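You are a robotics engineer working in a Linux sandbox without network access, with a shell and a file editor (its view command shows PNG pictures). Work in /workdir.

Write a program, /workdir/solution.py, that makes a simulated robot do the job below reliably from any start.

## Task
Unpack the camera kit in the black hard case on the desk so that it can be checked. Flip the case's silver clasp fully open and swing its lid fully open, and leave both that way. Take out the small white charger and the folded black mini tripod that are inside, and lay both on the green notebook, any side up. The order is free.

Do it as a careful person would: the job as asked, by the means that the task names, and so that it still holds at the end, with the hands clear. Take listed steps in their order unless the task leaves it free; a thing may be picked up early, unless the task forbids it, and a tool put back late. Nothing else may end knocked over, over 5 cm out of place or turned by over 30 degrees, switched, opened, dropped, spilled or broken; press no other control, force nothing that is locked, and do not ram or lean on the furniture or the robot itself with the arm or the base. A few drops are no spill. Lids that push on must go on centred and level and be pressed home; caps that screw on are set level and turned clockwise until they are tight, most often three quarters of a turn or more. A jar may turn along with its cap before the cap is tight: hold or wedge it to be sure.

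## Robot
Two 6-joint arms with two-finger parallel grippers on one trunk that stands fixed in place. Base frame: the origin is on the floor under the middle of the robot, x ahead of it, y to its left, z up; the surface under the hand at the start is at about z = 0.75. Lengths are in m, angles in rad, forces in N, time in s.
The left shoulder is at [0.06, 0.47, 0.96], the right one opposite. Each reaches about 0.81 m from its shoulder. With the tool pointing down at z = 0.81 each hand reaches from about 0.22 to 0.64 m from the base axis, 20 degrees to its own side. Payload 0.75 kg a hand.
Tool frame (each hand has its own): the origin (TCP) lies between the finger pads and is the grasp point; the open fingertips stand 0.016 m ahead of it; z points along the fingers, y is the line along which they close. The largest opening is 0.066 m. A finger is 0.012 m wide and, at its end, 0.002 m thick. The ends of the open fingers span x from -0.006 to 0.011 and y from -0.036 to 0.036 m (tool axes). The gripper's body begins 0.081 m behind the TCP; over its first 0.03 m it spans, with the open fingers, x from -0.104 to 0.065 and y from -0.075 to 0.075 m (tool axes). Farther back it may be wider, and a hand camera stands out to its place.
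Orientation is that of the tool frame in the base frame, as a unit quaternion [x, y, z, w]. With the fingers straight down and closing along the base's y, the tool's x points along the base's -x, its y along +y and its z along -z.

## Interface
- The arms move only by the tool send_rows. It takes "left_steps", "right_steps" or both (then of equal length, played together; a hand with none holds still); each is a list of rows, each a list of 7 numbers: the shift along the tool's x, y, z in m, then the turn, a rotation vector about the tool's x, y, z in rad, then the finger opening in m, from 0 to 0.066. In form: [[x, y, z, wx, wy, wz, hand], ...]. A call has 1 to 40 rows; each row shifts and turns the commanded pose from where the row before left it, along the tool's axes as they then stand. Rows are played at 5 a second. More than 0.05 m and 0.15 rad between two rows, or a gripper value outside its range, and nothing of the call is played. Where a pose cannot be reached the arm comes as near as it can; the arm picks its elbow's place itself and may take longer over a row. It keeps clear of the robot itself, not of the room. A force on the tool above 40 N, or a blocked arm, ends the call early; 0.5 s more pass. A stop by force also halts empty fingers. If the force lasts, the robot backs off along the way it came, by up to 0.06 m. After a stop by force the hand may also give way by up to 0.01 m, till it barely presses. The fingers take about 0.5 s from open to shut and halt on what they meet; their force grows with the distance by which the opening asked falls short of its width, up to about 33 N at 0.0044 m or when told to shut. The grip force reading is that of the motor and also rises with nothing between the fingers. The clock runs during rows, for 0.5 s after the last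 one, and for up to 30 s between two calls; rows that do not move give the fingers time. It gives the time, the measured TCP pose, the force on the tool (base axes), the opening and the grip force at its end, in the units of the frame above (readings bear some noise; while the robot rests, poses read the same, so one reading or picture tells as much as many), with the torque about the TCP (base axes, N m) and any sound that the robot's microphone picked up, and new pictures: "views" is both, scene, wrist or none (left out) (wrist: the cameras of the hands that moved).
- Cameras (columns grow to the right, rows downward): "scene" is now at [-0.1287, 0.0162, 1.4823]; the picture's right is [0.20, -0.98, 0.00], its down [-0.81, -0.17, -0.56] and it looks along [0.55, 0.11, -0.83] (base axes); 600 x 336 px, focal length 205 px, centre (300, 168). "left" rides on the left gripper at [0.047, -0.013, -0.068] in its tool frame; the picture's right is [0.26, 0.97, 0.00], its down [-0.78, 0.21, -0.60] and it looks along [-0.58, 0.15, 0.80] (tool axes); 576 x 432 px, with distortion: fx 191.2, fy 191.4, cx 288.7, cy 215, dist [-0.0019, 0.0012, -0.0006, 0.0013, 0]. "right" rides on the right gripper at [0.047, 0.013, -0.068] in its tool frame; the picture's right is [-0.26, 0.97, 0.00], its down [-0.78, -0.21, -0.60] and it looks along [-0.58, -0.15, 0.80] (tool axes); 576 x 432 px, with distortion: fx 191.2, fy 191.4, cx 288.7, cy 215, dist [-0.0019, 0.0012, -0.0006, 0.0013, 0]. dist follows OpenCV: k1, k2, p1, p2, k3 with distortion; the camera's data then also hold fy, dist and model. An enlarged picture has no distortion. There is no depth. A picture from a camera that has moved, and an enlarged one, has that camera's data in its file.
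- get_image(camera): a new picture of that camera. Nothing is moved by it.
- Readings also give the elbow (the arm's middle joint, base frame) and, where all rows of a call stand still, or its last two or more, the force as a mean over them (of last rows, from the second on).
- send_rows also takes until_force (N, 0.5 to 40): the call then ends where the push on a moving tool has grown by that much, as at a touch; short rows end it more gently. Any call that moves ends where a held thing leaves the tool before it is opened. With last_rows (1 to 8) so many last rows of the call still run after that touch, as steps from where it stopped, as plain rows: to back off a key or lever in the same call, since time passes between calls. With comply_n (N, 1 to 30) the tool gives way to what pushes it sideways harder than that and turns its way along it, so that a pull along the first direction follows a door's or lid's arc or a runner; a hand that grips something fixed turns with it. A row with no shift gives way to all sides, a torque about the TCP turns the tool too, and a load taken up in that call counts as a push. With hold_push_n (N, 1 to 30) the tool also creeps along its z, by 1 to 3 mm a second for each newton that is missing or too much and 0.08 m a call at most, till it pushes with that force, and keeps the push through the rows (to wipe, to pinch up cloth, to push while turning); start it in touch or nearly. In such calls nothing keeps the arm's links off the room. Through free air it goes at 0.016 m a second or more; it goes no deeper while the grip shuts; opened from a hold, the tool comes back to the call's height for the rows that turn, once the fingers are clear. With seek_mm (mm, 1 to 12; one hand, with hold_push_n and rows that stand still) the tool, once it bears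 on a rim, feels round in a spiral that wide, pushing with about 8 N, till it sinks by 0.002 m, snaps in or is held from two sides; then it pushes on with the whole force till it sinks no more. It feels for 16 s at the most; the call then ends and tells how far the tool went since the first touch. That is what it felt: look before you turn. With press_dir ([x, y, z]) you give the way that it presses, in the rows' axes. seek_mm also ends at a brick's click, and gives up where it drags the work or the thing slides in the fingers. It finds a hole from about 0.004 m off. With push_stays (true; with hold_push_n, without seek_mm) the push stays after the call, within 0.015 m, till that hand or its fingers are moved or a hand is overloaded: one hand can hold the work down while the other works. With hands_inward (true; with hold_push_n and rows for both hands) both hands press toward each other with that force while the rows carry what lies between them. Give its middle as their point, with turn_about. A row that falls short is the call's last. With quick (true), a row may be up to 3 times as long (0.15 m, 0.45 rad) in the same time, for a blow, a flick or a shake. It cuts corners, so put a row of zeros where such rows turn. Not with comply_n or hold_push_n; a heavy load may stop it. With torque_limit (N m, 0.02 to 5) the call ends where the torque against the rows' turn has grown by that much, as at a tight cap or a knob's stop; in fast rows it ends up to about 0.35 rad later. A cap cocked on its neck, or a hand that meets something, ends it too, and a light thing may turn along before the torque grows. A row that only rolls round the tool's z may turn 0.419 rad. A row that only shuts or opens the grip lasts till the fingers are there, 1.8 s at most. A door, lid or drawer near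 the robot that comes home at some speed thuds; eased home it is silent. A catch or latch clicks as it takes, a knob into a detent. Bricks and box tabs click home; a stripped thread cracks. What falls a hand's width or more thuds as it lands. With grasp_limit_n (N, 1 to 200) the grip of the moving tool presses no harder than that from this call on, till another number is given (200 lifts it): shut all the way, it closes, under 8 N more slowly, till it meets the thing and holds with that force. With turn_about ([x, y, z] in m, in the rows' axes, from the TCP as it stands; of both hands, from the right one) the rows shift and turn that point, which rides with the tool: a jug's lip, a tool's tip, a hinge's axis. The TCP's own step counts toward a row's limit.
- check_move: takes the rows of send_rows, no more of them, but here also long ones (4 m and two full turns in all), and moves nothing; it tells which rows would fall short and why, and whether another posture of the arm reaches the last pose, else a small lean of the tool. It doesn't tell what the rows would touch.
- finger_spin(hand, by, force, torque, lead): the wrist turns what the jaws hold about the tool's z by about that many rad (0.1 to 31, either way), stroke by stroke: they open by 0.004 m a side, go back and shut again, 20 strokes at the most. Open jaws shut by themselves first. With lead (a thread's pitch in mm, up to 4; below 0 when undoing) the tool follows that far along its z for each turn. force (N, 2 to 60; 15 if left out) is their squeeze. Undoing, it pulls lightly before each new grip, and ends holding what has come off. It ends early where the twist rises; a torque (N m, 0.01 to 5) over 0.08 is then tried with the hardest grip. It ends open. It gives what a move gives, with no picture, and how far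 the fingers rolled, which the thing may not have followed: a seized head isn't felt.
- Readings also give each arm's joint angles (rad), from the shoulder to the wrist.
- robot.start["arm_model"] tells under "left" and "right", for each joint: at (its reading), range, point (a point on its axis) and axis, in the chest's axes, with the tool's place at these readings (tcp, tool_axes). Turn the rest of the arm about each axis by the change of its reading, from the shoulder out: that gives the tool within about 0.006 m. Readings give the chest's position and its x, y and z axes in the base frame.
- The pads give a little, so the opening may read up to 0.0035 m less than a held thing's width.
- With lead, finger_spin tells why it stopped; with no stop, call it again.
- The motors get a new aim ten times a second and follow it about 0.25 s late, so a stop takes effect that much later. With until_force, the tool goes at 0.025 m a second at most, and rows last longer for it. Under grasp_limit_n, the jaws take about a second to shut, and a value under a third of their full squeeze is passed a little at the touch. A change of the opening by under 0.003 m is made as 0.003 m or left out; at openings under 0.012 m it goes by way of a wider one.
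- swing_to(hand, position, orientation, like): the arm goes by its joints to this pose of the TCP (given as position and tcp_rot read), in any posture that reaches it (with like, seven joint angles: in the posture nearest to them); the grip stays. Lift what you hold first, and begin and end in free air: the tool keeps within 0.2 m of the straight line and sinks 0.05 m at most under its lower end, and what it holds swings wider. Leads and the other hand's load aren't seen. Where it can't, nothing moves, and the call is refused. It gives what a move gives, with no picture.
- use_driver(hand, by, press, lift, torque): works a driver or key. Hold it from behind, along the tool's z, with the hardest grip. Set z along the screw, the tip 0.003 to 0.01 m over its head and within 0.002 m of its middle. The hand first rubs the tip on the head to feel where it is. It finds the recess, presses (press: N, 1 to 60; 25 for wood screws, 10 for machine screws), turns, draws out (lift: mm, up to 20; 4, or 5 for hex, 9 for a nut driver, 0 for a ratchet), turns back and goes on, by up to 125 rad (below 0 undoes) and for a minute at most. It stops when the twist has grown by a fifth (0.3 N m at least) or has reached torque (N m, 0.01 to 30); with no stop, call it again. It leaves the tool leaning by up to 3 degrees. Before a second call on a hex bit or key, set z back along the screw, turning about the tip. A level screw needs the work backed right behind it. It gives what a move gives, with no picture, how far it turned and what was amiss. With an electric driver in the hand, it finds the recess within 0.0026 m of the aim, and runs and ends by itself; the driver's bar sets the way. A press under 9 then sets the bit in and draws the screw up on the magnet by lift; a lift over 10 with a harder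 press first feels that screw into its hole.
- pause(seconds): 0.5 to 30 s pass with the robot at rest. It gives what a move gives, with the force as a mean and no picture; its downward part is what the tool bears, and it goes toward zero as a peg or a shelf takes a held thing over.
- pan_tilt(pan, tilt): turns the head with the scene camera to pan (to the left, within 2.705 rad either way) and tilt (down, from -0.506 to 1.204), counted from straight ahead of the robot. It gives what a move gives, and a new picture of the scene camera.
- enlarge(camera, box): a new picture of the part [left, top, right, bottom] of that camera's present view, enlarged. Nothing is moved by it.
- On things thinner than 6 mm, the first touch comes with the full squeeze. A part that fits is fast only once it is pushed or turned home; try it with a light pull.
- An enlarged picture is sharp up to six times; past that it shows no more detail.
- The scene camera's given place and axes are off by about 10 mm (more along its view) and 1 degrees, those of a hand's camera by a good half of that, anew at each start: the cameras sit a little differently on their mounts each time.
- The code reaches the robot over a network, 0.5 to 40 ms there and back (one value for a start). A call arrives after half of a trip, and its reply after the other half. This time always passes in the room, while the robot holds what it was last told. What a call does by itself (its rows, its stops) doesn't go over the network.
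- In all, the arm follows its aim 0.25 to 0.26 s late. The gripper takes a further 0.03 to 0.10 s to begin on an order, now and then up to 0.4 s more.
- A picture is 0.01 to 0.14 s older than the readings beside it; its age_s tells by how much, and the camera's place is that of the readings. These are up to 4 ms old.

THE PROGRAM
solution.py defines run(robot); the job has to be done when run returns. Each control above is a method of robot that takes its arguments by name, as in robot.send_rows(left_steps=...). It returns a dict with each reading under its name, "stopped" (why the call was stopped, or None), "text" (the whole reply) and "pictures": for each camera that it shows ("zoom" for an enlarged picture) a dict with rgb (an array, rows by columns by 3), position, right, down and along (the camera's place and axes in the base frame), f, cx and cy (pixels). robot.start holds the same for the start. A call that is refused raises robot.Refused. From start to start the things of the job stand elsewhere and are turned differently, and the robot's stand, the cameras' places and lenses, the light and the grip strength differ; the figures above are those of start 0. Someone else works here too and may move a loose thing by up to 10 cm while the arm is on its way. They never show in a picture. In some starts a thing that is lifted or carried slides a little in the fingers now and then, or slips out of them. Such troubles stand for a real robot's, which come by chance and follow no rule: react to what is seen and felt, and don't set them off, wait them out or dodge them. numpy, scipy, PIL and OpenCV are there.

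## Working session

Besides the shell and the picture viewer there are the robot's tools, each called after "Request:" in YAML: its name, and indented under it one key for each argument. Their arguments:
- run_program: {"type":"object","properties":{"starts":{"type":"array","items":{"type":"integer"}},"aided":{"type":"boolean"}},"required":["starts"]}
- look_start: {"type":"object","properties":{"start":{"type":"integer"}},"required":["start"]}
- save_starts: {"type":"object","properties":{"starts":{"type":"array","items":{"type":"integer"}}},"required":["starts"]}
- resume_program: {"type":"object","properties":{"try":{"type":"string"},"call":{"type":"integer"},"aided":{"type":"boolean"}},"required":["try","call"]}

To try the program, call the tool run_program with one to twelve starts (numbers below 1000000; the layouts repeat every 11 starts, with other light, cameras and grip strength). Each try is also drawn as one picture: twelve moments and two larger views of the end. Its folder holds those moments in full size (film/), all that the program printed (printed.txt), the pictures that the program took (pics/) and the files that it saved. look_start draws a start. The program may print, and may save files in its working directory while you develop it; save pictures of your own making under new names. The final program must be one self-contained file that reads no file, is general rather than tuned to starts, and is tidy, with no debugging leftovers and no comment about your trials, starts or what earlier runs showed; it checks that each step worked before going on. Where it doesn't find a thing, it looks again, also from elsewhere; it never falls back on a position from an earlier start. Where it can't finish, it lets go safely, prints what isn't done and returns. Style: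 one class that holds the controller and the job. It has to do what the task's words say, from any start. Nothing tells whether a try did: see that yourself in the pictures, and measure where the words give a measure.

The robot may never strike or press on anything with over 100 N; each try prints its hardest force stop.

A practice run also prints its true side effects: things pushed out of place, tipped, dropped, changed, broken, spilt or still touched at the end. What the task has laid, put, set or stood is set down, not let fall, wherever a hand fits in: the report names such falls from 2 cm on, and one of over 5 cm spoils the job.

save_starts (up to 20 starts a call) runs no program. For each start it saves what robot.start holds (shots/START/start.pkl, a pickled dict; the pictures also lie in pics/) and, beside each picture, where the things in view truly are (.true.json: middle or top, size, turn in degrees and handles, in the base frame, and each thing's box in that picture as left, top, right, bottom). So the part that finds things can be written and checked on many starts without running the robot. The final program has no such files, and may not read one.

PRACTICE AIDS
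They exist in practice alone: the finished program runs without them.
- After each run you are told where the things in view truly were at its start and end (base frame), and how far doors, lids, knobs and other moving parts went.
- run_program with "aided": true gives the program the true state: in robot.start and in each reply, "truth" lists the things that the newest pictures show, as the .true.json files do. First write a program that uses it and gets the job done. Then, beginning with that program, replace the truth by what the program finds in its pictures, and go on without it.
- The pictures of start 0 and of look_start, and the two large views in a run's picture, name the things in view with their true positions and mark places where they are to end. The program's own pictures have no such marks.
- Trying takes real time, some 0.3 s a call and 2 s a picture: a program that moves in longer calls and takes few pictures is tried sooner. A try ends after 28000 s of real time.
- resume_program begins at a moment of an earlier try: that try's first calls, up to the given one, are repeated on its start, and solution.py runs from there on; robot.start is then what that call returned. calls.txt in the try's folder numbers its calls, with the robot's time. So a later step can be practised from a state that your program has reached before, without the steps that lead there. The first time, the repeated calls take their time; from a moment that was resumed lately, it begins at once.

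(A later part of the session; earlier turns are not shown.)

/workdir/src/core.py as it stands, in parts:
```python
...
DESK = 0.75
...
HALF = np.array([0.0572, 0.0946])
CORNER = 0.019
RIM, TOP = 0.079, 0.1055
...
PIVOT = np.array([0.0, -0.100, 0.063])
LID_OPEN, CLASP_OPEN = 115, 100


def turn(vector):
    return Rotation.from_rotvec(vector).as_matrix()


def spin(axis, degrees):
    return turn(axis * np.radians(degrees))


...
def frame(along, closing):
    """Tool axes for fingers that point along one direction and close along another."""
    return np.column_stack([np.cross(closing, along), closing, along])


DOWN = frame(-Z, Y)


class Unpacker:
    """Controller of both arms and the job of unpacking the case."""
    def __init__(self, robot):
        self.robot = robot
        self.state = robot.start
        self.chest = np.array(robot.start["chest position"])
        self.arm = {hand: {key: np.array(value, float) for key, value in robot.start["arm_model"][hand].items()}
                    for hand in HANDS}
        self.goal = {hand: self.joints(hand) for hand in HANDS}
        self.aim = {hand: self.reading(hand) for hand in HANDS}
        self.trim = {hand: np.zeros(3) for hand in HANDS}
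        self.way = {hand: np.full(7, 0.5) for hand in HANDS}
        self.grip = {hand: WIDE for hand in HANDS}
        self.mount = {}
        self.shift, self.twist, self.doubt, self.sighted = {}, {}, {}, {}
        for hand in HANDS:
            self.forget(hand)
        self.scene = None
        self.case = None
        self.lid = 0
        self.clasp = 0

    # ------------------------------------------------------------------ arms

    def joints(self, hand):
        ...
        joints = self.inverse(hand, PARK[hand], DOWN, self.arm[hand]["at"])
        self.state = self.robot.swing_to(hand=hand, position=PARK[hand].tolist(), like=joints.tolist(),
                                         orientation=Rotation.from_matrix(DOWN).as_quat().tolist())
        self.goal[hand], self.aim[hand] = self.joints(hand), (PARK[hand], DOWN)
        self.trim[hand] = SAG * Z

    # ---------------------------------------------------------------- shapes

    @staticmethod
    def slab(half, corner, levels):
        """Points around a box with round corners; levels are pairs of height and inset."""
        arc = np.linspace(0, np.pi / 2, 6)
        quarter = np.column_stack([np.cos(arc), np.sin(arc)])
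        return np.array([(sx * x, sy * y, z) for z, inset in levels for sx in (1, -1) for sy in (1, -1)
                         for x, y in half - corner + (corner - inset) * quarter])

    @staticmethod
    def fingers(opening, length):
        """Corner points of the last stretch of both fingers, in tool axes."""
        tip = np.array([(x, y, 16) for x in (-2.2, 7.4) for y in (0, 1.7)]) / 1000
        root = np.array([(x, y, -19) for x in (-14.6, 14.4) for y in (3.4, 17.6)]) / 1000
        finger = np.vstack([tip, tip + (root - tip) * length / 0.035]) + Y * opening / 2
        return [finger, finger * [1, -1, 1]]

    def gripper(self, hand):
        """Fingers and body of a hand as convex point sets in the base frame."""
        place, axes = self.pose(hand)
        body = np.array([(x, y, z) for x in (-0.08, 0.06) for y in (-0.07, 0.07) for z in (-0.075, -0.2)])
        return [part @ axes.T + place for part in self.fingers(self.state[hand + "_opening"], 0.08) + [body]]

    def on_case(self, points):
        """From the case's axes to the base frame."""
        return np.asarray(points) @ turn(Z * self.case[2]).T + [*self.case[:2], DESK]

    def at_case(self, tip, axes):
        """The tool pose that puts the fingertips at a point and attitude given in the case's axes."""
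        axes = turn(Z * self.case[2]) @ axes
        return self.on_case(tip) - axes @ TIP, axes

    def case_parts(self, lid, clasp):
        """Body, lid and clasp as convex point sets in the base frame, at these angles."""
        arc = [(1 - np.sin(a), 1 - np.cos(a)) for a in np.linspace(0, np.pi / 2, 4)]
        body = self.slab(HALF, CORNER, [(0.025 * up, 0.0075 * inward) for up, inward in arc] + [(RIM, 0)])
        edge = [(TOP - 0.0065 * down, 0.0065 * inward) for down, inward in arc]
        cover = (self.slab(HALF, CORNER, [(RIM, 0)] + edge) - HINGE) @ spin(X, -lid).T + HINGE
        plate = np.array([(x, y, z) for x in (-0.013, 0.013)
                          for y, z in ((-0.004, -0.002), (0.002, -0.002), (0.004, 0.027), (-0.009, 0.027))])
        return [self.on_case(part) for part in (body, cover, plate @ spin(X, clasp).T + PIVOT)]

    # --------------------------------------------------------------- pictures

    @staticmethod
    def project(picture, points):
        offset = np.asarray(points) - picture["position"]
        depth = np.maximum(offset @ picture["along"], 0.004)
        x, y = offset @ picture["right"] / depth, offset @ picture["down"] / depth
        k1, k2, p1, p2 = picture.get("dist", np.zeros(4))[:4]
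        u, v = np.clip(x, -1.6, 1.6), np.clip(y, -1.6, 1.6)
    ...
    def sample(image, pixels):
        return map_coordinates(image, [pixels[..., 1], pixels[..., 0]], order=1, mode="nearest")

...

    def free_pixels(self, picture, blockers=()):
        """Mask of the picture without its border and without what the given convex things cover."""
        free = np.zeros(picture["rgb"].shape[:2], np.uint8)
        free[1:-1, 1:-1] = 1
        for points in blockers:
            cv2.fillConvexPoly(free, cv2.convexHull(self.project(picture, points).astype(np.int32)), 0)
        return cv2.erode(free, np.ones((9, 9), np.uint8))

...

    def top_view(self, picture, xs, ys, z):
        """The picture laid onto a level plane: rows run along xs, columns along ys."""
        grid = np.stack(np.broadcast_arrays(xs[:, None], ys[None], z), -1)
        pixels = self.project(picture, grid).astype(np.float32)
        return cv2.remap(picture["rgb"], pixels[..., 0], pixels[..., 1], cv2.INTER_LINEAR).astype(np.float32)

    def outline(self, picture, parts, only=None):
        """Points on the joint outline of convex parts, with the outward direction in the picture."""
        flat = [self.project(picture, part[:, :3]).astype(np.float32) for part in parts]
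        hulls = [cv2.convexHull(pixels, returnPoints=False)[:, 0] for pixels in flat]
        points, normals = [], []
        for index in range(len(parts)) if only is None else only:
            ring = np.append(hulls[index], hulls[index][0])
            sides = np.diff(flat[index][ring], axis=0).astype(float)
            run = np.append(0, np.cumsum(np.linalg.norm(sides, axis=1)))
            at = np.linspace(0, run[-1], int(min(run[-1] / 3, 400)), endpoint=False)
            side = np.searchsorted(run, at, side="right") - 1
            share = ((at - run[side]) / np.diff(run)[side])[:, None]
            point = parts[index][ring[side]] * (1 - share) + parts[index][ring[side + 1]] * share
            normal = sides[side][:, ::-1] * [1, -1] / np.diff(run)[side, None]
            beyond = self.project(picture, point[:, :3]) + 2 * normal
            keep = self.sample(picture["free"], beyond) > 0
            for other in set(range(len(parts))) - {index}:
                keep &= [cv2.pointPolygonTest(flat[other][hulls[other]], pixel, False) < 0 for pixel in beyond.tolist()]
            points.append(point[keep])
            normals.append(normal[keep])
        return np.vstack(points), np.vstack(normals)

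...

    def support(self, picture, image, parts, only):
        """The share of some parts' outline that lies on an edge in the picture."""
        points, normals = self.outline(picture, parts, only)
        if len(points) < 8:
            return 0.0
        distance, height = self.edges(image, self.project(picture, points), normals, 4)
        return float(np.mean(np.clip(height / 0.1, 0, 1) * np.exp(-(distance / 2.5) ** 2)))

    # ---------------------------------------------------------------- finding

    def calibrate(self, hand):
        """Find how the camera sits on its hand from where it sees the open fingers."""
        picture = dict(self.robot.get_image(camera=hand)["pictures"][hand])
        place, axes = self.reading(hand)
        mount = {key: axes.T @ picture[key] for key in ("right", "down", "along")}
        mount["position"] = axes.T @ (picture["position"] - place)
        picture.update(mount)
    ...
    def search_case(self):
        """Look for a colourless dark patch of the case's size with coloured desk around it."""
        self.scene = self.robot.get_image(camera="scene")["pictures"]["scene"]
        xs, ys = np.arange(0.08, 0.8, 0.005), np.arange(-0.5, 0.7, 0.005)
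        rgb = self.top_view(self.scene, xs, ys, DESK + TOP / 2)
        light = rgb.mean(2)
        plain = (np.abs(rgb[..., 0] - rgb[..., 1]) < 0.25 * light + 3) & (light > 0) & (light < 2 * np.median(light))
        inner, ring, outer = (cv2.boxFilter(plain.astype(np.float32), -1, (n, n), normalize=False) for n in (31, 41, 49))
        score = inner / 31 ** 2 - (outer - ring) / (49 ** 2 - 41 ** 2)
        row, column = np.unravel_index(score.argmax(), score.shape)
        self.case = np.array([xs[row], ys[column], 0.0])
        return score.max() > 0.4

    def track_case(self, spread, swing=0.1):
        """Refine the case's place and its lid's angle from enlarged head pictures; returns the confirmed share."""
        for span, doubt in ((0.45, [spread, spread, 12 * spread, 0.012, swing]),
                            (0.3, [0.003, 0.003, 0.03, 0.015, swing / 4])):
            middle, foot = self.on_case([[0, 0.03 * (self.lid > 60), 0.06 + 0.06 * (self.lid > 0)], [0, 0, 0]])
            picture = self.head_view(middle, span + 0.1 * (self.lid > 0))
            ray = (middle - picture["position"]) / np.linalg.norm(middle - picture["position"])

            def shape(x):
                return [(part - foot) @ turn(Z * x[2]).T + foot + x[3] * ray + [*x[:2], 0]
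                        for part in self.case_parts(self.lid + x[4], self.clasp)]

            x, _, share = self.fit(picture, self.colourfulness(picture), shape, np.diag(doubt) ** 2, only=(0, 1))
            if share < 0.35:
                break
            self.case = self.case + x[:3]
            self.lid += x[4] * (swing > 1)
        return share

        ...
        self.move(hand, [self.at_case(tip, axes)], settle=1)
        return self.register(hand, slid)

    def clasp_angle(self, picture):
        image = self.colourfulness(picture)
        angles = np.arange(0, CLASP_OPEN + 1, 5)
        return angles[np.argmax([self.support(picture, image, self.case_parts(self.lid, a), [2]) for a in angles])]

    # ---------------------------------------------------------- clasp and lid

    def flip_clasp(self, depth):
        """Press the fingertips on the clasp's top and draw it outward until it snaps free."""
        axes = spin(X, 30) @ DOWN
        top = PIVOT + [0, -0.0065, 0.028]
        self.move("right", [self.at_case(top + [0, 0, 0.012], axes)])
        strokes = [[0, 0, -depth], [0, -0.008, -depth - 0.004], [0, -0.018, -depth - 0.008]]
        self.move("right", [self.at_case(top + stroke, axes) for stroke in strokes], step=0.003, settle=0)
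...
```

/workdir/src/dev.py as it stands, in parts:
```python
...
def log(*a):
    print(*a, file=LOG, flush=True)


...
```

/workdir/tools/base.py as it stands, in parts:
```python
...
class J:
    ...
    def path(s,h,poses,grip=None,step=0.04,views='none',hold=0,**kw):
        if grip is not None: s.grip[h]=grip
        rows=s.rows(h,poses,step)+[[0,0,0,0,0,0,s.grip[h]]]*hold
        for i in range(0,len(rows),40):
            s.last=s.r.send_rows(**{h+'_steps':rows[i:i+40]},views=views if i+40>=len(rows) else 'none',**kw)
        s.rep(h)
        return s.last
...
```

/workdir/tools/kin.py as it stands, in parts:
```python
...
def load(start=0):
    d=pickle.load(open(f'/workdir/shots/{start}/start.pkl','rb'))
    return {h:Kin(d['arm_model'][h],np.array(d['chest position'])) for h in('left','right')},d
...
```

View /workdir/viz/m.png

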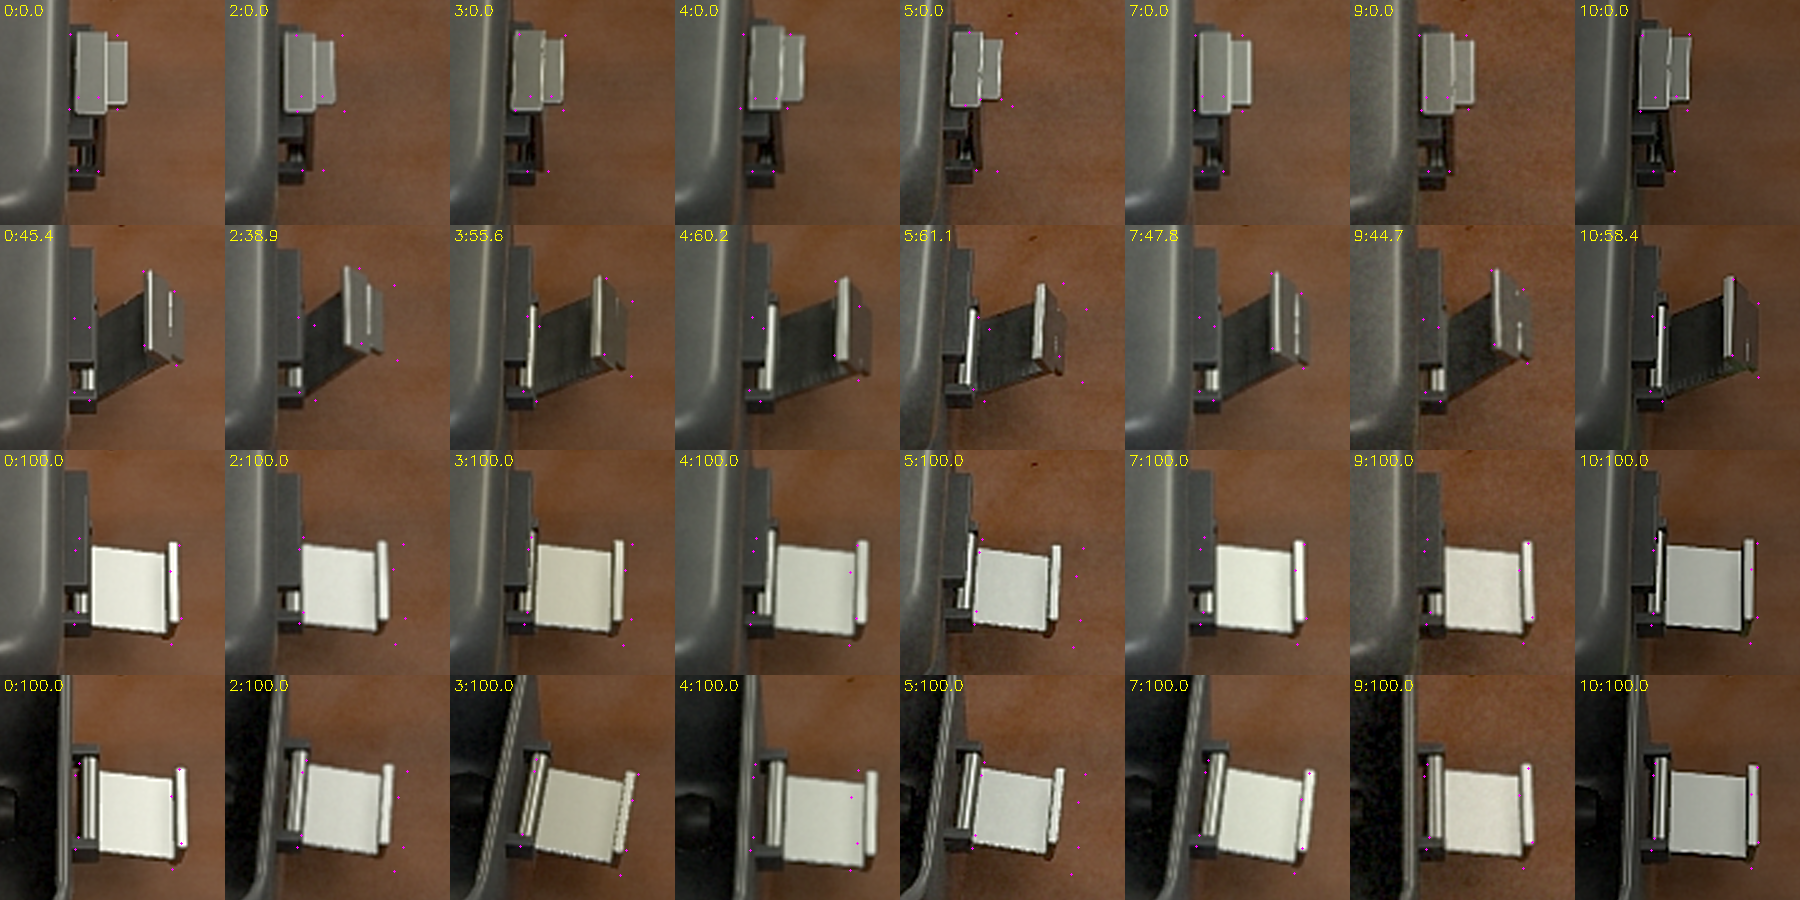

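```bash
cd /workdir; cp src/core.py tools/core2.py; python - <<'EOF'
s=open('src/core.py').read()
def rep(a,b):
    global s
    assert s.count(a)==1,(s.count(a),a)
    s=s.replace(a,b)
def between(a,b,new):
    global s
    i=s.index(a); j=s.index(b,i)
    s=s[:i]+new+s[j:]

rep('''LID_OPEN, CLASP_OPEN = 115, 100
''','''LID_OPEN, CLASP_OPEN = 115, 100
WALL, FLOOR = 0.003, 0.004

# Half length, half width and height of the loose things; their own x runs along them.
SIZE = {"notebook": np.array([0.105, 0.0775, 0.013]),
        "charger": np.array([0.021, 0.018, 0.024]),
        "tripod": np.array([0.058, 0.013, 0.026])}
ITEMS = ("charger", "tripod")
''')
rep('''DOWN = frame(-Z, Y)
''','''def put(points, spot):
    """From the axes of a spot (x, y, yaw, height over the desk) to the base frame."""
    return np.asarray(points) @ turn(Z * spot[2]).T + [spot[0], spot[1], DESK + spot[3]]


def local(points, spot):
    return (np.asarray(points) - [spot[0], spot[1], DESK + spot[3]]) @ turn(Z * spot[2])


def outside(points, half, corner=0.0):
    """Level distance of points from a rectangle with round corners; below zero within it."""
    beyond = np.abs(points[..., :2]) - half[:2] + corner
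    return np.linalg.norm(np.maximum(beyond, 0), axis=-1) + np.minimum(beyond.max(-1), 0) - corner


DOWN = frame(-Z, Y)
''')
rep('''        self.clasp = 0

''','''        self.clasp = 0
        self.spot = {}

''')
between('    def on_case(self, points):','    def at_case(','''    def on_case(self, points):
        return put(points, self.case)

''')
between('        plate = np.array([(x, y, z) for x in (-0.013, 0.013)','    # --------------------------------------------------------------- pictures','''        clasp = [np.array([(x, y, z) for x in (-0.013, 0.013) for y in ys for z in zs]) @ spin(X, clasp).T + PIVOT
                 for ys, zs in (((-0.004, -0.002), (0, 0.027)), ((-0.004, 0.004), (0.025, 0.027)))]
        return [self.on_case(part) for part in (body, cover, *clasp)]

    def thing_parts(self, name):
        """A loose thing as convex point sets in its own axes."""
        *half, height = SIZE[name]
        if name == "notebook":
            return [self.slab(np.array(half), 0.003, [(0, 0), (height, 0)])]
        if name == "charger":
            return [self.slab(np.array(half), 0.006, [(0, 0.003), (0.004, 0), (height - 0.004, 0), (height, 0.003)])]
        around = np.linspace(0, 2 * np.pi, 12, endpoint=False)
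        rods = ([(-11, 11.5), (58, 11.5)], [(-35, 8), (-31, 13), (-11, 13)], [(-58, 4), (-51, 8.5), (-43, 5), (-35, 3)])
        return [np.array([(x, r * np.cos(a), 13 + r * np.sin(a)) for x, r in rod for a in around]) / 1000 for rod in rods]

''')
between('''    @staticmethod
    def colourfulness''','    def free_pixels(','''    @staticmethod
    def evidence(picture, name):
        """An image that is low on the named thing and rises by 0.1 or more across its outline."""
        rgb = cv2.GaussianBlur(picture["rgb"].astype(np.float32), (0, 0), 0.8)
        red, green, blue = np.moveaxis(rgb, 2, 0)
        light = rgb.mean(2)
        level = np.percentile(light, 70) + 1
        if name == "case":
            return (np.abs(red - green) + 0.3 * np.maximum(0, light - 1.5 * level)) / level
        if name == "clasp":
            return np.abs(red - green) / level
        if name == "notebook":
            return 0.7 * np.clip((red - green) / (light + 10), -0.15, 0.1)
        if name == "charger":
            return -0.25 * np.log(np.minimum(green, blue) + 0.5 * level)
        return 0.4 * np.log(light + 0.1 * level)

''')
s=s.replace('self.colourfulness(picture)','self.evidence(picture, "case")')
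between('    def support(self,','    # ---------------------------------------------------------------- finding','''    def match(self, picture, name, xs, ys, level):
        """How well a thing's outline fits at each point of a level grid, and at which yaw."""
        above = {"position": 2 * Z, "right": X, "down": Y, "along": -Z, "f": 4000, "cx": 400, "cy": 400,
                 "free": np.ones((800, 800))}
        points, normals = self.outline(above, self.thing_parts(name))
        few = np.linspace(0, len(points), 36, endpoint=False).astype(int)
        span = 0.004 + 0.07 * SIZE[name][0]
        pairs = points[few, :2] + np.array([-span, span])[:, None, None] * normals[few]
        cell = xs[1] - xs[0]
        pad = int(np.linalg.norm(pairs, axis=2).max() / cell) + 2
        wide = [line[0] + cell * np.arange(-pad, len(line) + pad) for line in (xs, ys)]
        image, seen = (self.top_view(picture, layer, *wide, DESK + level + 0.7 * SIZE[name][2])
                       for layer in (self.evidence(picture, name), picture["free"]))
        image[seen < 1] = np.nan
        yaws = np.radians(np.arange(0, 360 if name == "tripod" else 180, 7.5))
        scores = np.zeros((len(yaws), len(xs), len(ys)), np.float32)
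        for score, yaw in zip(scores, yaws):
            for ends in zip(*np.rint(pairs @ turn(Z * yaw)[:2, :2].T / cell).astype(int) + pad):
                inner, outer = (image[i:i + len(xs), j:j + len(ys)] for i, j in ends)
                rise = np.clip(outer - inner, -0.05, 0.1)
                score += np.where(np.isnan(rise), 0, rise)
        return scores.max(0) / 3.6, yaws[scores.argmax(0)]

''')
between('    def top_view(self,','    def outline(self,','''    def top_view(self, picture, image, xs, ys, z):
        """An image of this picture laid onto a level plane: rows run along xs, columns along ys."""
        grid = np.stack(np.broadcast_arrays(xs[:, None], ys[None], z), -1)
        pixels = self.project(picture, grid).astype(np.float32)
        return cv2.remap(image.astype(np.float32), pixels[..., 0], pixels[..., 1], cv2.INTER_LINEAR)

''')
rep('rgb = self.top_view(self.scene, xs, ys, DESK + TOP / 2)','rgb = self.top_view(self.scene, self.scene["rgb"], xs, ys, DESK + TOP / 2)')
rep('self.case = np.array([xs[row], ys[column], 0.0])','self.case = np.array([xs[row], ys[column], 0, 0])')
rep('self.case = self.case + x[:3]','self.case = self.case + [*x[:3], 0]')
between('    def clasp_angle(self, picture):','    # ---------------------------------------------------------- clasp and lid','''    def measure_clasp(self):
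        """Read the clasp's angle off an enlarged head picture."""
        picture = self.head_view(self.on_case(PIVOT), 0.24)
        image, fits = self.evidence(picture, "clasp"), []
        for angle in (0, 35, 70, 100):
            x, _, share = self.fit(picture, image, lambda x: [part + [*x[:2], 0] for part in
                                                              self.case_parts(self.lid, angle + x[2])],
                                   np.diag([0.003, 0.003, 12]) ** 2, only=(2, 3))
            fits.append((share, angle + x[2]))
        self.clasp = max(fits)[1]

    def level_at(self, point):
        """The height over the desk of what a thing at this point lies on."""
        if outside(local(point, self.case), HALF) < 0:
            return FLOOR
        depth = -outside(local(point, self.spot["notebook"]), SIZE["notebook"])
        return SIZE["notebook"][2] * np.clip(0.5 + depth / 0.04, 0, 1)

    def detect(self, picture, name, around, reach, inside=False):
        """The spot of a thing in a picture, within reach of a point, in the case or out of it; or None."""
        xs, ys = (middle + np.arange(-far, far, 0.0025) for middle, far in zip(around, reach))
        covers = self.case_parts(self.lid, self.clasp)
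        if inside:
            mouth = self.on_case(self.slab(HALF - WALL, CORNER - WALL, [(RIM, 0)]))
            free = cv2.dilate(1 - self.free_pixels(picture, [mouth]), np.ones((1, 1), np.uint8))
        else:
            free = self.free_pixels(picture, covers)
        picture = {**picture, "free": picture["free"] * free}
        level = 0 if name == "notebook" else self.level_at(np.r_[around[:2], DESK])
        scores, yaws = self.match(picture, name, xs, ys, level)
        image, parts, best = self.evidence(picture, name), self.thing_parts(name), (0.5, None)
        for _ in range(3):
            row, column = np.unravel_index(scores.argmax(), scores.shape)
            coarse = scores[row, column]
            if coarse < 0.3:
                break
            scores[np.hypot(xs[:, None] - xs[row], ys - ys[column]) < SIZE[name][0]] = 0
            if name != "notebook":
                level = self.level_at(np.array([xs[row], ys[column], DESK]))
            for quarter in range(2 if name == "charger" else 1):
                spot = np.array([xs[row], ys[column], yaws[row, column] + quarter * np.pi / 2, level])
                x, _, share = self.fit(picture, image, lambda x: [put(part, spot + [*x, 0]) for part in parts],
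                                       np.diag([0.004, 0.004, 0.1]) ** 2)
                if (share + coarse) / 2 > best[0]:
                    best = (share + coarse) / 2, spot + [*x, 0]
        return best[1]

''')
open('src/core.py','w').write(s)
EOF
cat > tools/t_clasp.py <<'EOF'
import pickle,sys,cv2,numpy as np,time
sys.path.insert(0,'src'); from core import *
class Rb: start=pickle.load(open('shots/1/start.pkl','rb'))
class U(Unpacker):
    def head_view(self,*a): return self.p
    def fit(self,*a,**k):
        r=super().fit(*a,**k); self.out.append('%4d:%.2f'%(r[0][2],r[2])); return r
u=U(Rb)
for s in (0,2,3,4,5,6,7,8,9,10):
    K=pickle.load(open(f'runs/014_start{s}/data.pkl','rb'))
    for _,p,case,lid,t in [k for k in K if k[0]=='clasp']:
        u.p=p; u.case=np.r_[case,0]; u.lid=lid; u.out=[]
        t0=time.time(); u.measure_clasp()
        print(s,t['hard case clasp']['now'],'->',round(u.clasp),u.out,'%.1fs'%(time.time()-t0))
EOF
python tools/t_clasp.py
```

```text
0 0.0 -> 25 ['  13:0.44', '  -9:0.52', ' -37:0.46', '   0:0.11'] 0.4s
0 45.4 -> 50 ['  -2:0.40', '  15:0.60', '  -5:0.43', '  -5:0.28'] 0.4s
0 100.0 -> 94 ['  -2:0.44', '  15:0.33', '  10:0.56', '  -6:0.64'] 0.4s
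0 100.0 -> 95 ['   0:0.22', '  18:0.37', '  10:0.56', '  -4:0.61'] 0.4s
2 0.0 -> 14 ['   4:0.44', ' -20:0.47', '   0:0.07', '   0:0.02'] 0.3s
2 38.9 -> 39 ['  18:0.21', '   4:0.56', ' -26:0.51', '   4:0.11'] 0.3s
2 100.0 -> 80 [' -10:0.27', '   6:0.37', '   9:0.60', '  -1:0.50'] 0.4s
2 100.0 -> 94 ['  -6:0.14', '   9:0.39', '   4:0.56', '  -6:0.66'] 0.4s
3 0.0 -> 8 ['   8:0.47', ' -18:0.46', '  -2:0.08', '   0:0.03'] 0.4s
3 55.6 -> 58 ['  -4:0.29', '  11:0.40', ' -11:0.49', '  -1:0.34'] 0.4s
3 100.0 -> 78 ['  -3:0.33', '  12:0.35', '   7:0.57', '  -2:0.57'] 0.4s
3 100.0 -> 99 ['  -5:0.48', '  18:0.41', '   5:0.63', '   0:0.70'] 0.3s
4 0.0 -> 24 ['  15:0.44', ' -10:0.45', ' -33:0.39', '   0:0.11'] 0.4s
4 60.2 -> 71 ['  -2:0.33', '  12:0.59', '   0:0.61', ' -10:0.42'] 0.4s
4 100.0 -> 95 ['  -1:0.37', '  21:0.34', '   9:0.53', '  -5:0.61'] 0.4s
4 100.0 -> 96 ['  -3:0.40', '  27:0.36', '  13:0.55', '  -3:0.59'] 0.4s
5 0.0 -> 3 ['   3:0.49', ' -22:0.48', '   1:0.12', '  -1:0.05'] 0.4s
5 61.1 -> 61 [' -10:0.21', '   5:0.32', '  -9:0.57', ' -16:0.41'] 0.4s
5 100.0 -> 99 [' -11:0.14', '   6:0.25', '   9:0.63', '  -1:0.73'] 0.4s
5 100.0 -> 97 ['  -3:0.07', '   8:0.32', '   6:0.63', '  -3:0.87'] 0.3s
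6 0.0 -> 11 ['  11:0.53', ' -16:0.48', '  -1:0.10', '   1:0.12'] 0.4s
6 51.0 -> 47 ['  -2:0.33', '  11:0.47', ' -11:0.38', '  -5:0.31'] 0.4s
6 100.0 -> 79 ['  -2:0.45', '  18:0.36', '   9:0.64', '  -2:0.61'] 0.4s
6 100.0 -> 99 ['  -9:0.41', '  22:0.45', '  10:0.57', '  -1:0.70'] 0.4s
7 0.0 -> 25 ['  14:0.44', ' -10:0.50', ' -37:0.42', '   0:0.10'] 0.4s
7 47.8 -> 51 ['  -1:0.43', '  16:0.61', '  -9:0.49', '  -7:0.32'] 0.4s
7 100.0 -> 96 ['  -2:0.41', '  16:0.38', '   9:0.56', '  -4:0.57'] 0.4s
7 100.0 -> 78 ['  -9:0.27', '  22:0.41', '   8:0.60', '   0:0.57'] 0.4s
8 0.0 -> 27 ['  12:0.44', ' -12:0.48', ' -42:0.53', '   0:0.13'] 0.4s
8 49.6 -> 52 ['  -1:0.40', '  17:0.58', '  -6:0.55', '  -7:0.37'] 0.4s
8 100.0 -> 94 ['  -2:0.36', '  12:0.27', '   9:0.55', '  -6:0.66'] 0.4s
8 100.0 -> 94 [' -13:0.25', '  16:0.34', '   9:0.56', '  -5:0.65'] 0.4s
9 0.0 -> 25 ['  13:0.45', ' -10:0.51', ' -38:0.50', '   1:0.08'] 0.4s
9 44.7 -> 48 ['  11:0.11', '  13:0.61', ' -12:0.29', '  -6:0.35'] 0.4s
9 100.0 -> 81 ['  -2:0.46', '  16:0.40', '  10:0.58', '  -2:0.48'] 0.4s
9 100.0 -> 95 [' -14:0.28', '  14:0.37', '   7:0.53', '  -4:0.53'] 0.4s
10 0.0 -> 10 ['   9:0.49', ' -16:0.46', '  -1:0.10', '   1:0.05'] 0.4s
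10 58.4 -> 68 ['  -4:0.28', '  12:0.33', '  -2:0.58', '  -1:0.40'] 0.4s
10 100.0 -> 94 ['  -4:0.33', '  14:0.34', '   8:0.56', '  -5:0.62'] 0.4s
10 100.0 -> 94 [' -11:0.37', '  20:0.38', '   8:0.59', '  -5:0.64'] 0.4s
```

```bash
cd /workdir; cat > tools/t_clasp.py <<'EOF'
import pickle,sys,cv2,numpy as np,time
sys.path.insert(0,'src'); from core import *
class Rb: start=pickle.load(open('shots/1/start.pkl','rb'))
class U(Unpacker):
    def head_view(self,*a): return self.p
    def measure_clasp(self):
        picture = self.head_view(self.on_case(PIVOT), 0.24)
        image = self.evidence(picture, "clasp")
        angles = np.arange(0, 111, 2)
        edges = np.array([[(side * (0.013 + step), -0.003, z) for side in (-1, 1) for z in np.linspace(0.006, 0.022, 9)]
                          for step in (-0.0012, 0.0012)])
        slips = np.array([(x, y, 0) for x in np.arange(-0.004, 0.0041, 0.0005) for y in (-0.003, 0, 0.003)])
        scores = []
        for angle in angles:
            inner, outer = self.sample(image, self.project(picture, self.on_case(
                edges[:, None] @ spin(X, angle).T + PIVOT + slips[:, None])))
            scores.append(np.sqrt(np.maximum(outer - inner, 0)).mean(1).max())
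        self.clasp = angles[np.argmax(scores)]
        self.out=(100*np.array(scores[::5])).astype(int)
u=U(Rb)
for s in (0,2,3,4,5,6,7,8,9,10):
    K=pickle.load(open(f'runs/014_start{s}/data.pkl','rb'))
    for _,p,case,lid,t in [k for k in K if k[0]=='clasp']:
        u.p=p; u.case=np.r_[case,0]; u.lid=lid; u.out=[]
        t0=time.time(); u.measure_clasp()
        print(s,t['hard case clasp']['now'],'->',round(u.clasp),u.out)
EOF
python tools/t_clasp.py
```

```text
0 0.0 -> 4 [17 16 13  8  8 10  9  9  7  6  6  6]
0 45.4 -> 42 [17 23 31 38 44 42 39 33 27 21 17 14]
0 100.0 -> 102 [11 12 14 15 17 20 22 31 34 35 36 35]
0 100.0 -> 98 [13 13 15 16 17 19 23 28 34 37 37 36]
2 0.0 -> 4 [16 14  9 10 12 12 12 11  6  7  3  5]
2 38.9 -> 32 [25 30 37 40 39 38 30 17 14 11 11  8]
2 100.0 -> 96 [13 13 13 15 17 17 27 33 35 36 37 34]
2 100.0 -> 98 [18 16 18 18 21 23 35 35 37 39 40 38]
3 0.0 -> 2 [16 14 10 12 12 11 12  9  8  6  6  7]
3 55.6 -> 52 [21 25 29 33 41 45 43 40 35 23 20 16]
3 100.0 -> 100 [14 13 13 15 16 20 24 33 34 36 37 34]
3 100.0 -> 98 [20 16 14 13 16 19 21 31 37 39 39 37]
4 0.0 -> 58 [ 7  8  6  7  9 10 10 10  8  8  8 10]
4 60.2 -> 58 [16 16 21 26 32 36 38 35 31 24 20 16]
4 100.0 -> 102 [15 12 15 15 16 19 19 21 24 29 32 26]
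4 100.0 -> 100 [14 13 13 13 16 17 18 21 25 30 33 32]
5 0.0 -> 0 [16 12  9 12 14 14 14 14 13 14  8  9]
5 61.1 -> 58 [17 22 26 35 37 40 41 41 34 20 13 10]
5 100.0 -> 102 [ 8 10 12 12 16 19 27 32 33 37 39 36]
5 100.0 -> 100 [16 14 17 18 21 20 30 33 32 37 40 37]
6 0.0 -> 56 [12 10  9 13 13 13 13 11 10 10  8  8]
6 51.0 -> 50 [20 21 26 33 38 40 37 34 27 21 16 11]
6 100.0 -> 98 [14 14 13 15 15 16 19 24 26 32 34 30]
6 100.0 -> 100 [18 17 16 16 17 18 21 26 29 32 34 33]
7 0.0 -> 2 [14 13 12  8 10 10  9  8  7  7  6  8]
7 47.8 -> 44 [16 22 29 36 42 42 38 32 27 21 19 15]
7 100.0 -> 100 [12 12 14 15 16 18 18 22 25 28 31 26]
7 100.0 -> 98 [17 16 15 17 17 18 18 23 24 28 32 29]
8 0.0 -> 2 [18 17 14  9 10 10 10 10  8  7  7  7]
8 49.6 -> 50 [17 21 30 38 43 44 42 37 32 25 20 19]
8 100.0 -> 96 [12 12 14 16 17 18 22 31 34 35 35 34]
8 100.0 -> 98 [13 13 14 18 18 21 24 30 34 36 36 35]
9 0.0 -> 4 [16 16 13  9 11 11 12 12  8  9 10  9]
9 44.7 -> 40 [21 24 32 40 47 46 41 36 29 22 17 16]
9 100.0 -> 94 [12 13 15 17 17 19 22 28 32 32 33 33]
9 100.0 -> 92 [15 14 15 18 21 23 25 29 34 35 35 34]
10 0.0 -> 36 [11  9  8  9 10 10 10 10  9  8  7  7]
10 58.4 -> 56 [19 21 25 28 33 38 40 36 33 24 18 15]
10 100.0 -> 104 [15 13 14 16 15 17 20 23 25 28 28 27]
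10 100.0 -> 94 [16 13 14 14 15 19 21 26 29 30 31 29]
```

```bash
cd /workdir; python - <<'EOF'
s=open('src/core.py').read()
i=s.index('    def measure_clasp(self):'); j=s.index('    def level_at(')
s=s[:i]+'''    def measure_clasp(self):
        """Read the clasp's angle off the slope of its plate's edges in an enlarged head picture."""
        picture = self.head_view(self.on_case(PIVOT), 0.24)
        image = self.evidence(picture, "clasp")
        edges = np.array([[(side * width, -0.003, z) for side in (-1, 1) for z in np.linspace(0.006, 0.022, 9)]
                          for width in (0.0118, 0.0142)])
        slips = np.array([[(x, y, 0)] for x in np.linspace(-0.004, 0.004, 17) for y in (-0.003, 0, 0.003)])
        angles, scores = np.arange(0, 111, 2), []
        for angle in angles:
            points = self.on_case(edges[:, None] @ spin(X, angle).T + PIVOT + slips)
            inner, outer = self.sample(image, self.project(picture, points))
            scores.append(np.sqrt(np.maximum(outer - inner, 0)).mean(1).max())
        self.clasp = angles[np.argmax(scores)] if max(scores) > 0.2 else 0

'''+s[j:]
s=s.replace('free = cv2.dilate(1 - self.free_pixels(picture, [mouth]), np.ones((1, 1), np.uint8))','free = 1 - self.free_pixels(picture, [mouth])')
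open('src/core.py','w').write(s)
EOF
cat > tools/t_items.py <<'EOF'
import pickle,sys,cv2,numpy as np,time
sys.path.insert(0,'src'); from core import *
np.set_printoptions(suppress=True,precision=1,linewidth=200)
class Rb: start=pickle.load(open('shots/1/start.pkl','rb'))
class U(Unpacker):
    def fit(self,*a,**k):
        r=super().fit(*a,**k); self.out.append('%.2f'%(r[2])); return r
    def match(self,*a,**k):
        r=super().match(*a,**k); self.out.append('m%.2f'%(r[0].max())); return r
u=U(Rb)
for s in (0,2,3,4,5,6,7,8,9,10):
    K=pickle.load(open(f'runs/014_start{s}/data.pkl','rb'))
    _,p,case,t=[k for k in K if k[0]=='scene'][0]
    u.case=np.r_[case,0]; u.lid=115; u.clasp=100; u.out=[]
    p=dict(p); p['free']=u.free_pixels(p)
    t0=time.time(); nb=u.detect(p,'notebook',[0.4,-0.1],[0.22,0.42]); u.spot['notebook']=nb
    print(s,'nb',(nb[:2]-t['notebook']['centre'][:2])*1000,round((np.degrees(nb[2])-t['notebook']['yaw'])%180),u.out,'%.1fs'%(time.time()-t0))
    for _,p,case,lid,t in [k for k in K if k[0]=='inside']:
        u.case=np.r_[case,0]; line=''
        for name in ITEMS:
            u.out=[];t0=time.time()
            q=u.detect(p,name,u.case,[0.07,0.1],inside=True)
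            line+=' | %s %s %s %s %.1fs'%(name,None if q is None else local(np.r_[q[:2],0],u.case)[:2]*1000,None if q is None else round(np.degrees(q[2]-case[2])),' '.join(u.out),time.time()-t0)
        print('   ',line)
EOF
python tools/t_items.py
```

```text
0 nb [-1.5 -8.5] 89 ['m1.00', '0.80', '0.26', '0.19'] 0.3s
     | charger [-25.2   9. ] 86 m1.00 0.93 0.49 0.18 0.13 0.41 0.10 0.2s | tripod [ 13.3 -96.2] 181 m0.91 0.68 0.48 0.49 0.2s
     | charger [-25.1  10.2] 88 m1.00 0.88 0.42 0.16 0.12 0.23 0.16 0.3s | tripod [ 41.  -17.7] 107 m0.88 0.35 0.37 0.34 0.2s
     | charger [-24.8   9.7] 90 m1.00 0.98 0.49 0.15 0.09 0.19 0.22 0.3s | tripod [ 29.6 -27.9] 87 m0.85 0.44 0.56 0.33 0.2s
2 nb [-10.9 -20.8] 86 ['m1.00', '0.39', '0.09', '0.17'] 0.2s
     | charger [-24.9   7.9] 91 m1.00 0.76 0.48 0.18 0.06 0.30 0.03 0.2s | tripod [ 32.  -22.9] 90 m0.90 0.36 0.36 0.66 0.2s
     | charger [-23.9   9.4] 98 m1.00 0.47 0.26 0.17 0.05 0.25 0.19 0.3s | tripod [32.5  2.5] 267 m0.84 0.53 0.29 0.49 0.2s
     | charger [-24.5  10.1] 88 m1.00 0.74 0.48 0.14 0.14 0.19 0.14 0.3s | tripod [ 31.4 -21.9] 88 m0.87 0.40 0.28 0.82 0.2s
3 nb [-15.5 -11.5] 89 ['m1.00', '0.60', '0.15'] 0.2s
     | charger [-24.7   8.1] 90 m1.00 0.79 0.48 0.20 0.18 0.31 0.16 0.2s | tripod [-49.6  35.7] 91 m0.90 0.41 0.42 0.45 0.2s
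     | charger [-24.8   8.8] 89 m1.00 0.83 0.48 0.17 0.16 0.17 0.08 0.3s | tripod [34.8 -6. ] 261 m0.88 0.26 0.32 0.20 0.2s
     | charger [-24.2   8.6] 89 m1.00 0.74 0.48 0.15 0.15 0.23 0.24 0.3s | tripod [ 30.6 -30.1] 266 m0.84 0.40 0.37 0.45 0.2s
4 nb [ 21.  -20.3] 89 ['m0.98', '0.98', '0.27'] 0.2s
     | charger [-24.5   8.5] 84 m1.00 0.62 0.50 0.17 0.12 0.34 0.17 0.2s | tripod [  0.6 -95.6] 7 m0.91 0.40 0.41 0.37 0.2s
     | charger [-24.6  10.6] 92 m1.00 0.75 0.43 0.11 0.10 0.33 0.16 0.3s | tripod [ 31.4 -17.5] 88 m0.86 0.62 0.27 0.58 0.2s
     | charger [-24.3  10.9] 89 m1.00 0.75 0.49 0.15 0.10 0.22 0.33 0.3s | tripod [-47.1 -41.9] 90 m0.90 0.32 0.49 0.30 0.2s
5 nb [-1.3 -1.1] 89 ['m1.00', '0.48'] 0.1s
     | charger [-25.    8.5] 88 m1.00 0.80 0.48 0.18 0.05 0.31 0.17 0.2s | tripod [ 29.6 -31. ] 86 m0.93 0.36 0.39 0.53 0.2s
     | charger [-24.7   8.7] 92 m1.00 0.77 0.48 0.16 0.10 0.32 0.20 0.3s | tripod [ 30.2 -30.8] 87 m0.82 0.52 0.25 0.24 0.2s
     | charger [-24.4   9.3] 88 m1.00 0.91 0.51 0.15 0.09 0.12 0.16 0.3s | tripod [-40.5  37.2] 93 m0.82 0.36 0.39 0.24 0.2s
6 nb [1.1 8.8] 89 ['m1.00', '0.72', '0.20'] 0.2s
     | charger [-25.4   8.1] 84 m1.00 0.63 0.44 0.17 0.11 0.28 0.04 0.2s | tripod [  8.8 -95.1] 8 m0.92 0.37 0.36 0.22 0.2s
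     | charger [-25.3  10.6] 91 m1.00 0.60 0.45 0.12 0.10 0.33 0.15 0.3s | tripod [60.  57.3] 271 m0.86 0.39 0.29 0.54 0.2s
     | charger [-24.9   8.9] 90 m1.00 0.67 0.50 0.13 0.15 0.22 0.19 0.3s | tripod [-47.6 -43.1] 271 m0.83 0.27 0.27 0.44 0.2s
7 nb [-14.7  -4.8] 90 ['m0.98', '0.92', '0.26', '0.07'] 0.2s
     | charger [-24.9   8.4] 89 m1.00 0.70 0.50 0.22 0.16 0.33 0.13 0.2s | tripod [-51.1  49.3] 91 m0.91 0.43 0.39 0.42 0.2s
     | charger [-24.9  10.7] 89 m1.00 0.78 0.50 0.18 0.16 0.22 0.19 0.3s | tripod [-0.3 96.6] 182 m0.84 0.16 0.38 0.31 0.2s
     | charger [-24.5  10.1] 88 m1.00 0.84 0.49 0.17 0.05 0.15 0.20 0.3s | tripod [ 30.1 -32.4] 262 m0.84 0.42 0.44 0.40 0.2s
8 nb [-5.1 12.5] 90 ['m1.00', '0.64', '0.18'] 0.2s
     | charger [-24.8   9.5] 90 m1.00 1.00 0.50 0.19 0.14 0.34 0.18 0.2s | tripod [ 12.4 -96.6] 180 m0.93 0.72 0.48 0.33 0.2s
     | charger [-24.8  10.1] 88 m1.00 0.90 0.39 0.18 0.09 0.23 0.15 0.3s | tripod [ 31.6 -16.8] 89 m0.85 0.61 0.38 0.25 0.2s
     | charger [-24.3  10.6] 89 m1.00 0.84 0.48 0.14 0.18 0.20 0.71 0.3s | tripod [ 30.1 -24.9] 87 m0.85 0.35 0.44 0.63 0.2s
9 nb [15.1 -4.1] 87 ['m1.00', '0.53', '0.15'] 0.2s
     | charger [-25.5   9.4] 83 m1.00 0.66 0.37 0.37 0.15 0.18 0.17 0.2s | tripod [  9.1 -97.8] 0 m0.91 0.53 0.44 0.34 0.2s
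     | charger [-25.3   9.9] 93 m1.00 0.87 0.43 0.15 0.11 0.31 0.14 0.3s | tripod [59.3 54. ] 268 m0.87 0.30 0.21 0.51 0.2s
     | charger [-24.8  10.6] 89 m1.00 0.82 0.47 0.15 0.05 0.20 0.12 0.3s | tripod [ 30.9 -18.7] 88 m0.86 0.37 0.43 0.75 0.2s
10 nb [-4.3  0.5] 90 ['m1.00', '0.90', '0.29', '0.22'] 0.2s
     | charger [-24.8   8.9] 90 m1.00 1.00 0.49 0.17 0.11 0.13 0.11 0.2s | tripod [-46.3  39.2] 91 m0.92 0.28 0.42 0.44 0.2s
     | charger [-25.   10.2] 86 m1.00 0.84 0.40 0.12 0.11 0.24 0.15 0.3s | tripod [ 31.4 -18. ] 88 m0.86 0.27 0.32 0.65 0.2s
     | charger [-24.4   9.6] 89 m1.00 0.92 0.51 0.20 0.42 0.23 0.20 0.2s | tripod [ 30.8 -18.5] 88 m0.79 0.27 0.71 0.43 0.2s
```

```bash
cd /workdir; cat > tools/t_ev.py <<'EOF'
import pickle,sys,cv2,numpy as np,time
sys.path.insert(0,'src'); from core import *
class Rb: start=pickle.load(open('shots/1/start.pkl','rb'))
u=Unpacker(Rb)
tiles=[]
for s in (2,4,7):
    K=pickle.load(open(f'runs/014_start{s}/data.pkl','rb'))
    row=[]
    for _,p,case,lid,t in [k for k in K if k[0]=='inside']:
        u.case=np.r_[case,0]
        ev=u.evidence(p,'tripod')
        c=u.project(p,u.on_case([0.0,-0.01,0.02])); S=3; h=(105,70)
        M=np.array([[S,0,-(c[0]-h[0])*S],[0,S,-(c[1]-h[1])*S]],float)
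        e=cv2.warpAffine(ev,M,(2*h[0]*S,2*h[1]*S),flags=cv2.INTER_LINEAR)
        lo=np.percentile(e,2)
        im=cv2.cvtColor(np.clip((e-lo)/0.7*255,0,255).astype(np.uint8),cv2.COLOR_GRAY2BGR)
        spot=np.r_[u.on_case([0.0315,-0.0215,0])[:2],case[2]+np.pi/2,FLOOR]
        for name,sp in (('tripod',spot),('charger',np.r_[u.on_case([-0.025,0.0098,0])[:2],case[2]+np.pi/2,FLOOR])):
            pts,_=u.outline(p,[put(q,sp) for q in u.thing_parts(name)])
            for q in u.project(p,pts): cv2.circle(im,tuple(((q-c+h)*S).round().astype(int).tolist()),1,(255,0,255),-1)
        row.append(im)
    tiles.append(np.hstack(row))
cv2.imwrite('viz/m.png',np.vstack(tiles))
EOF
python tools/t_ev.py
```

```text
(no output)
```

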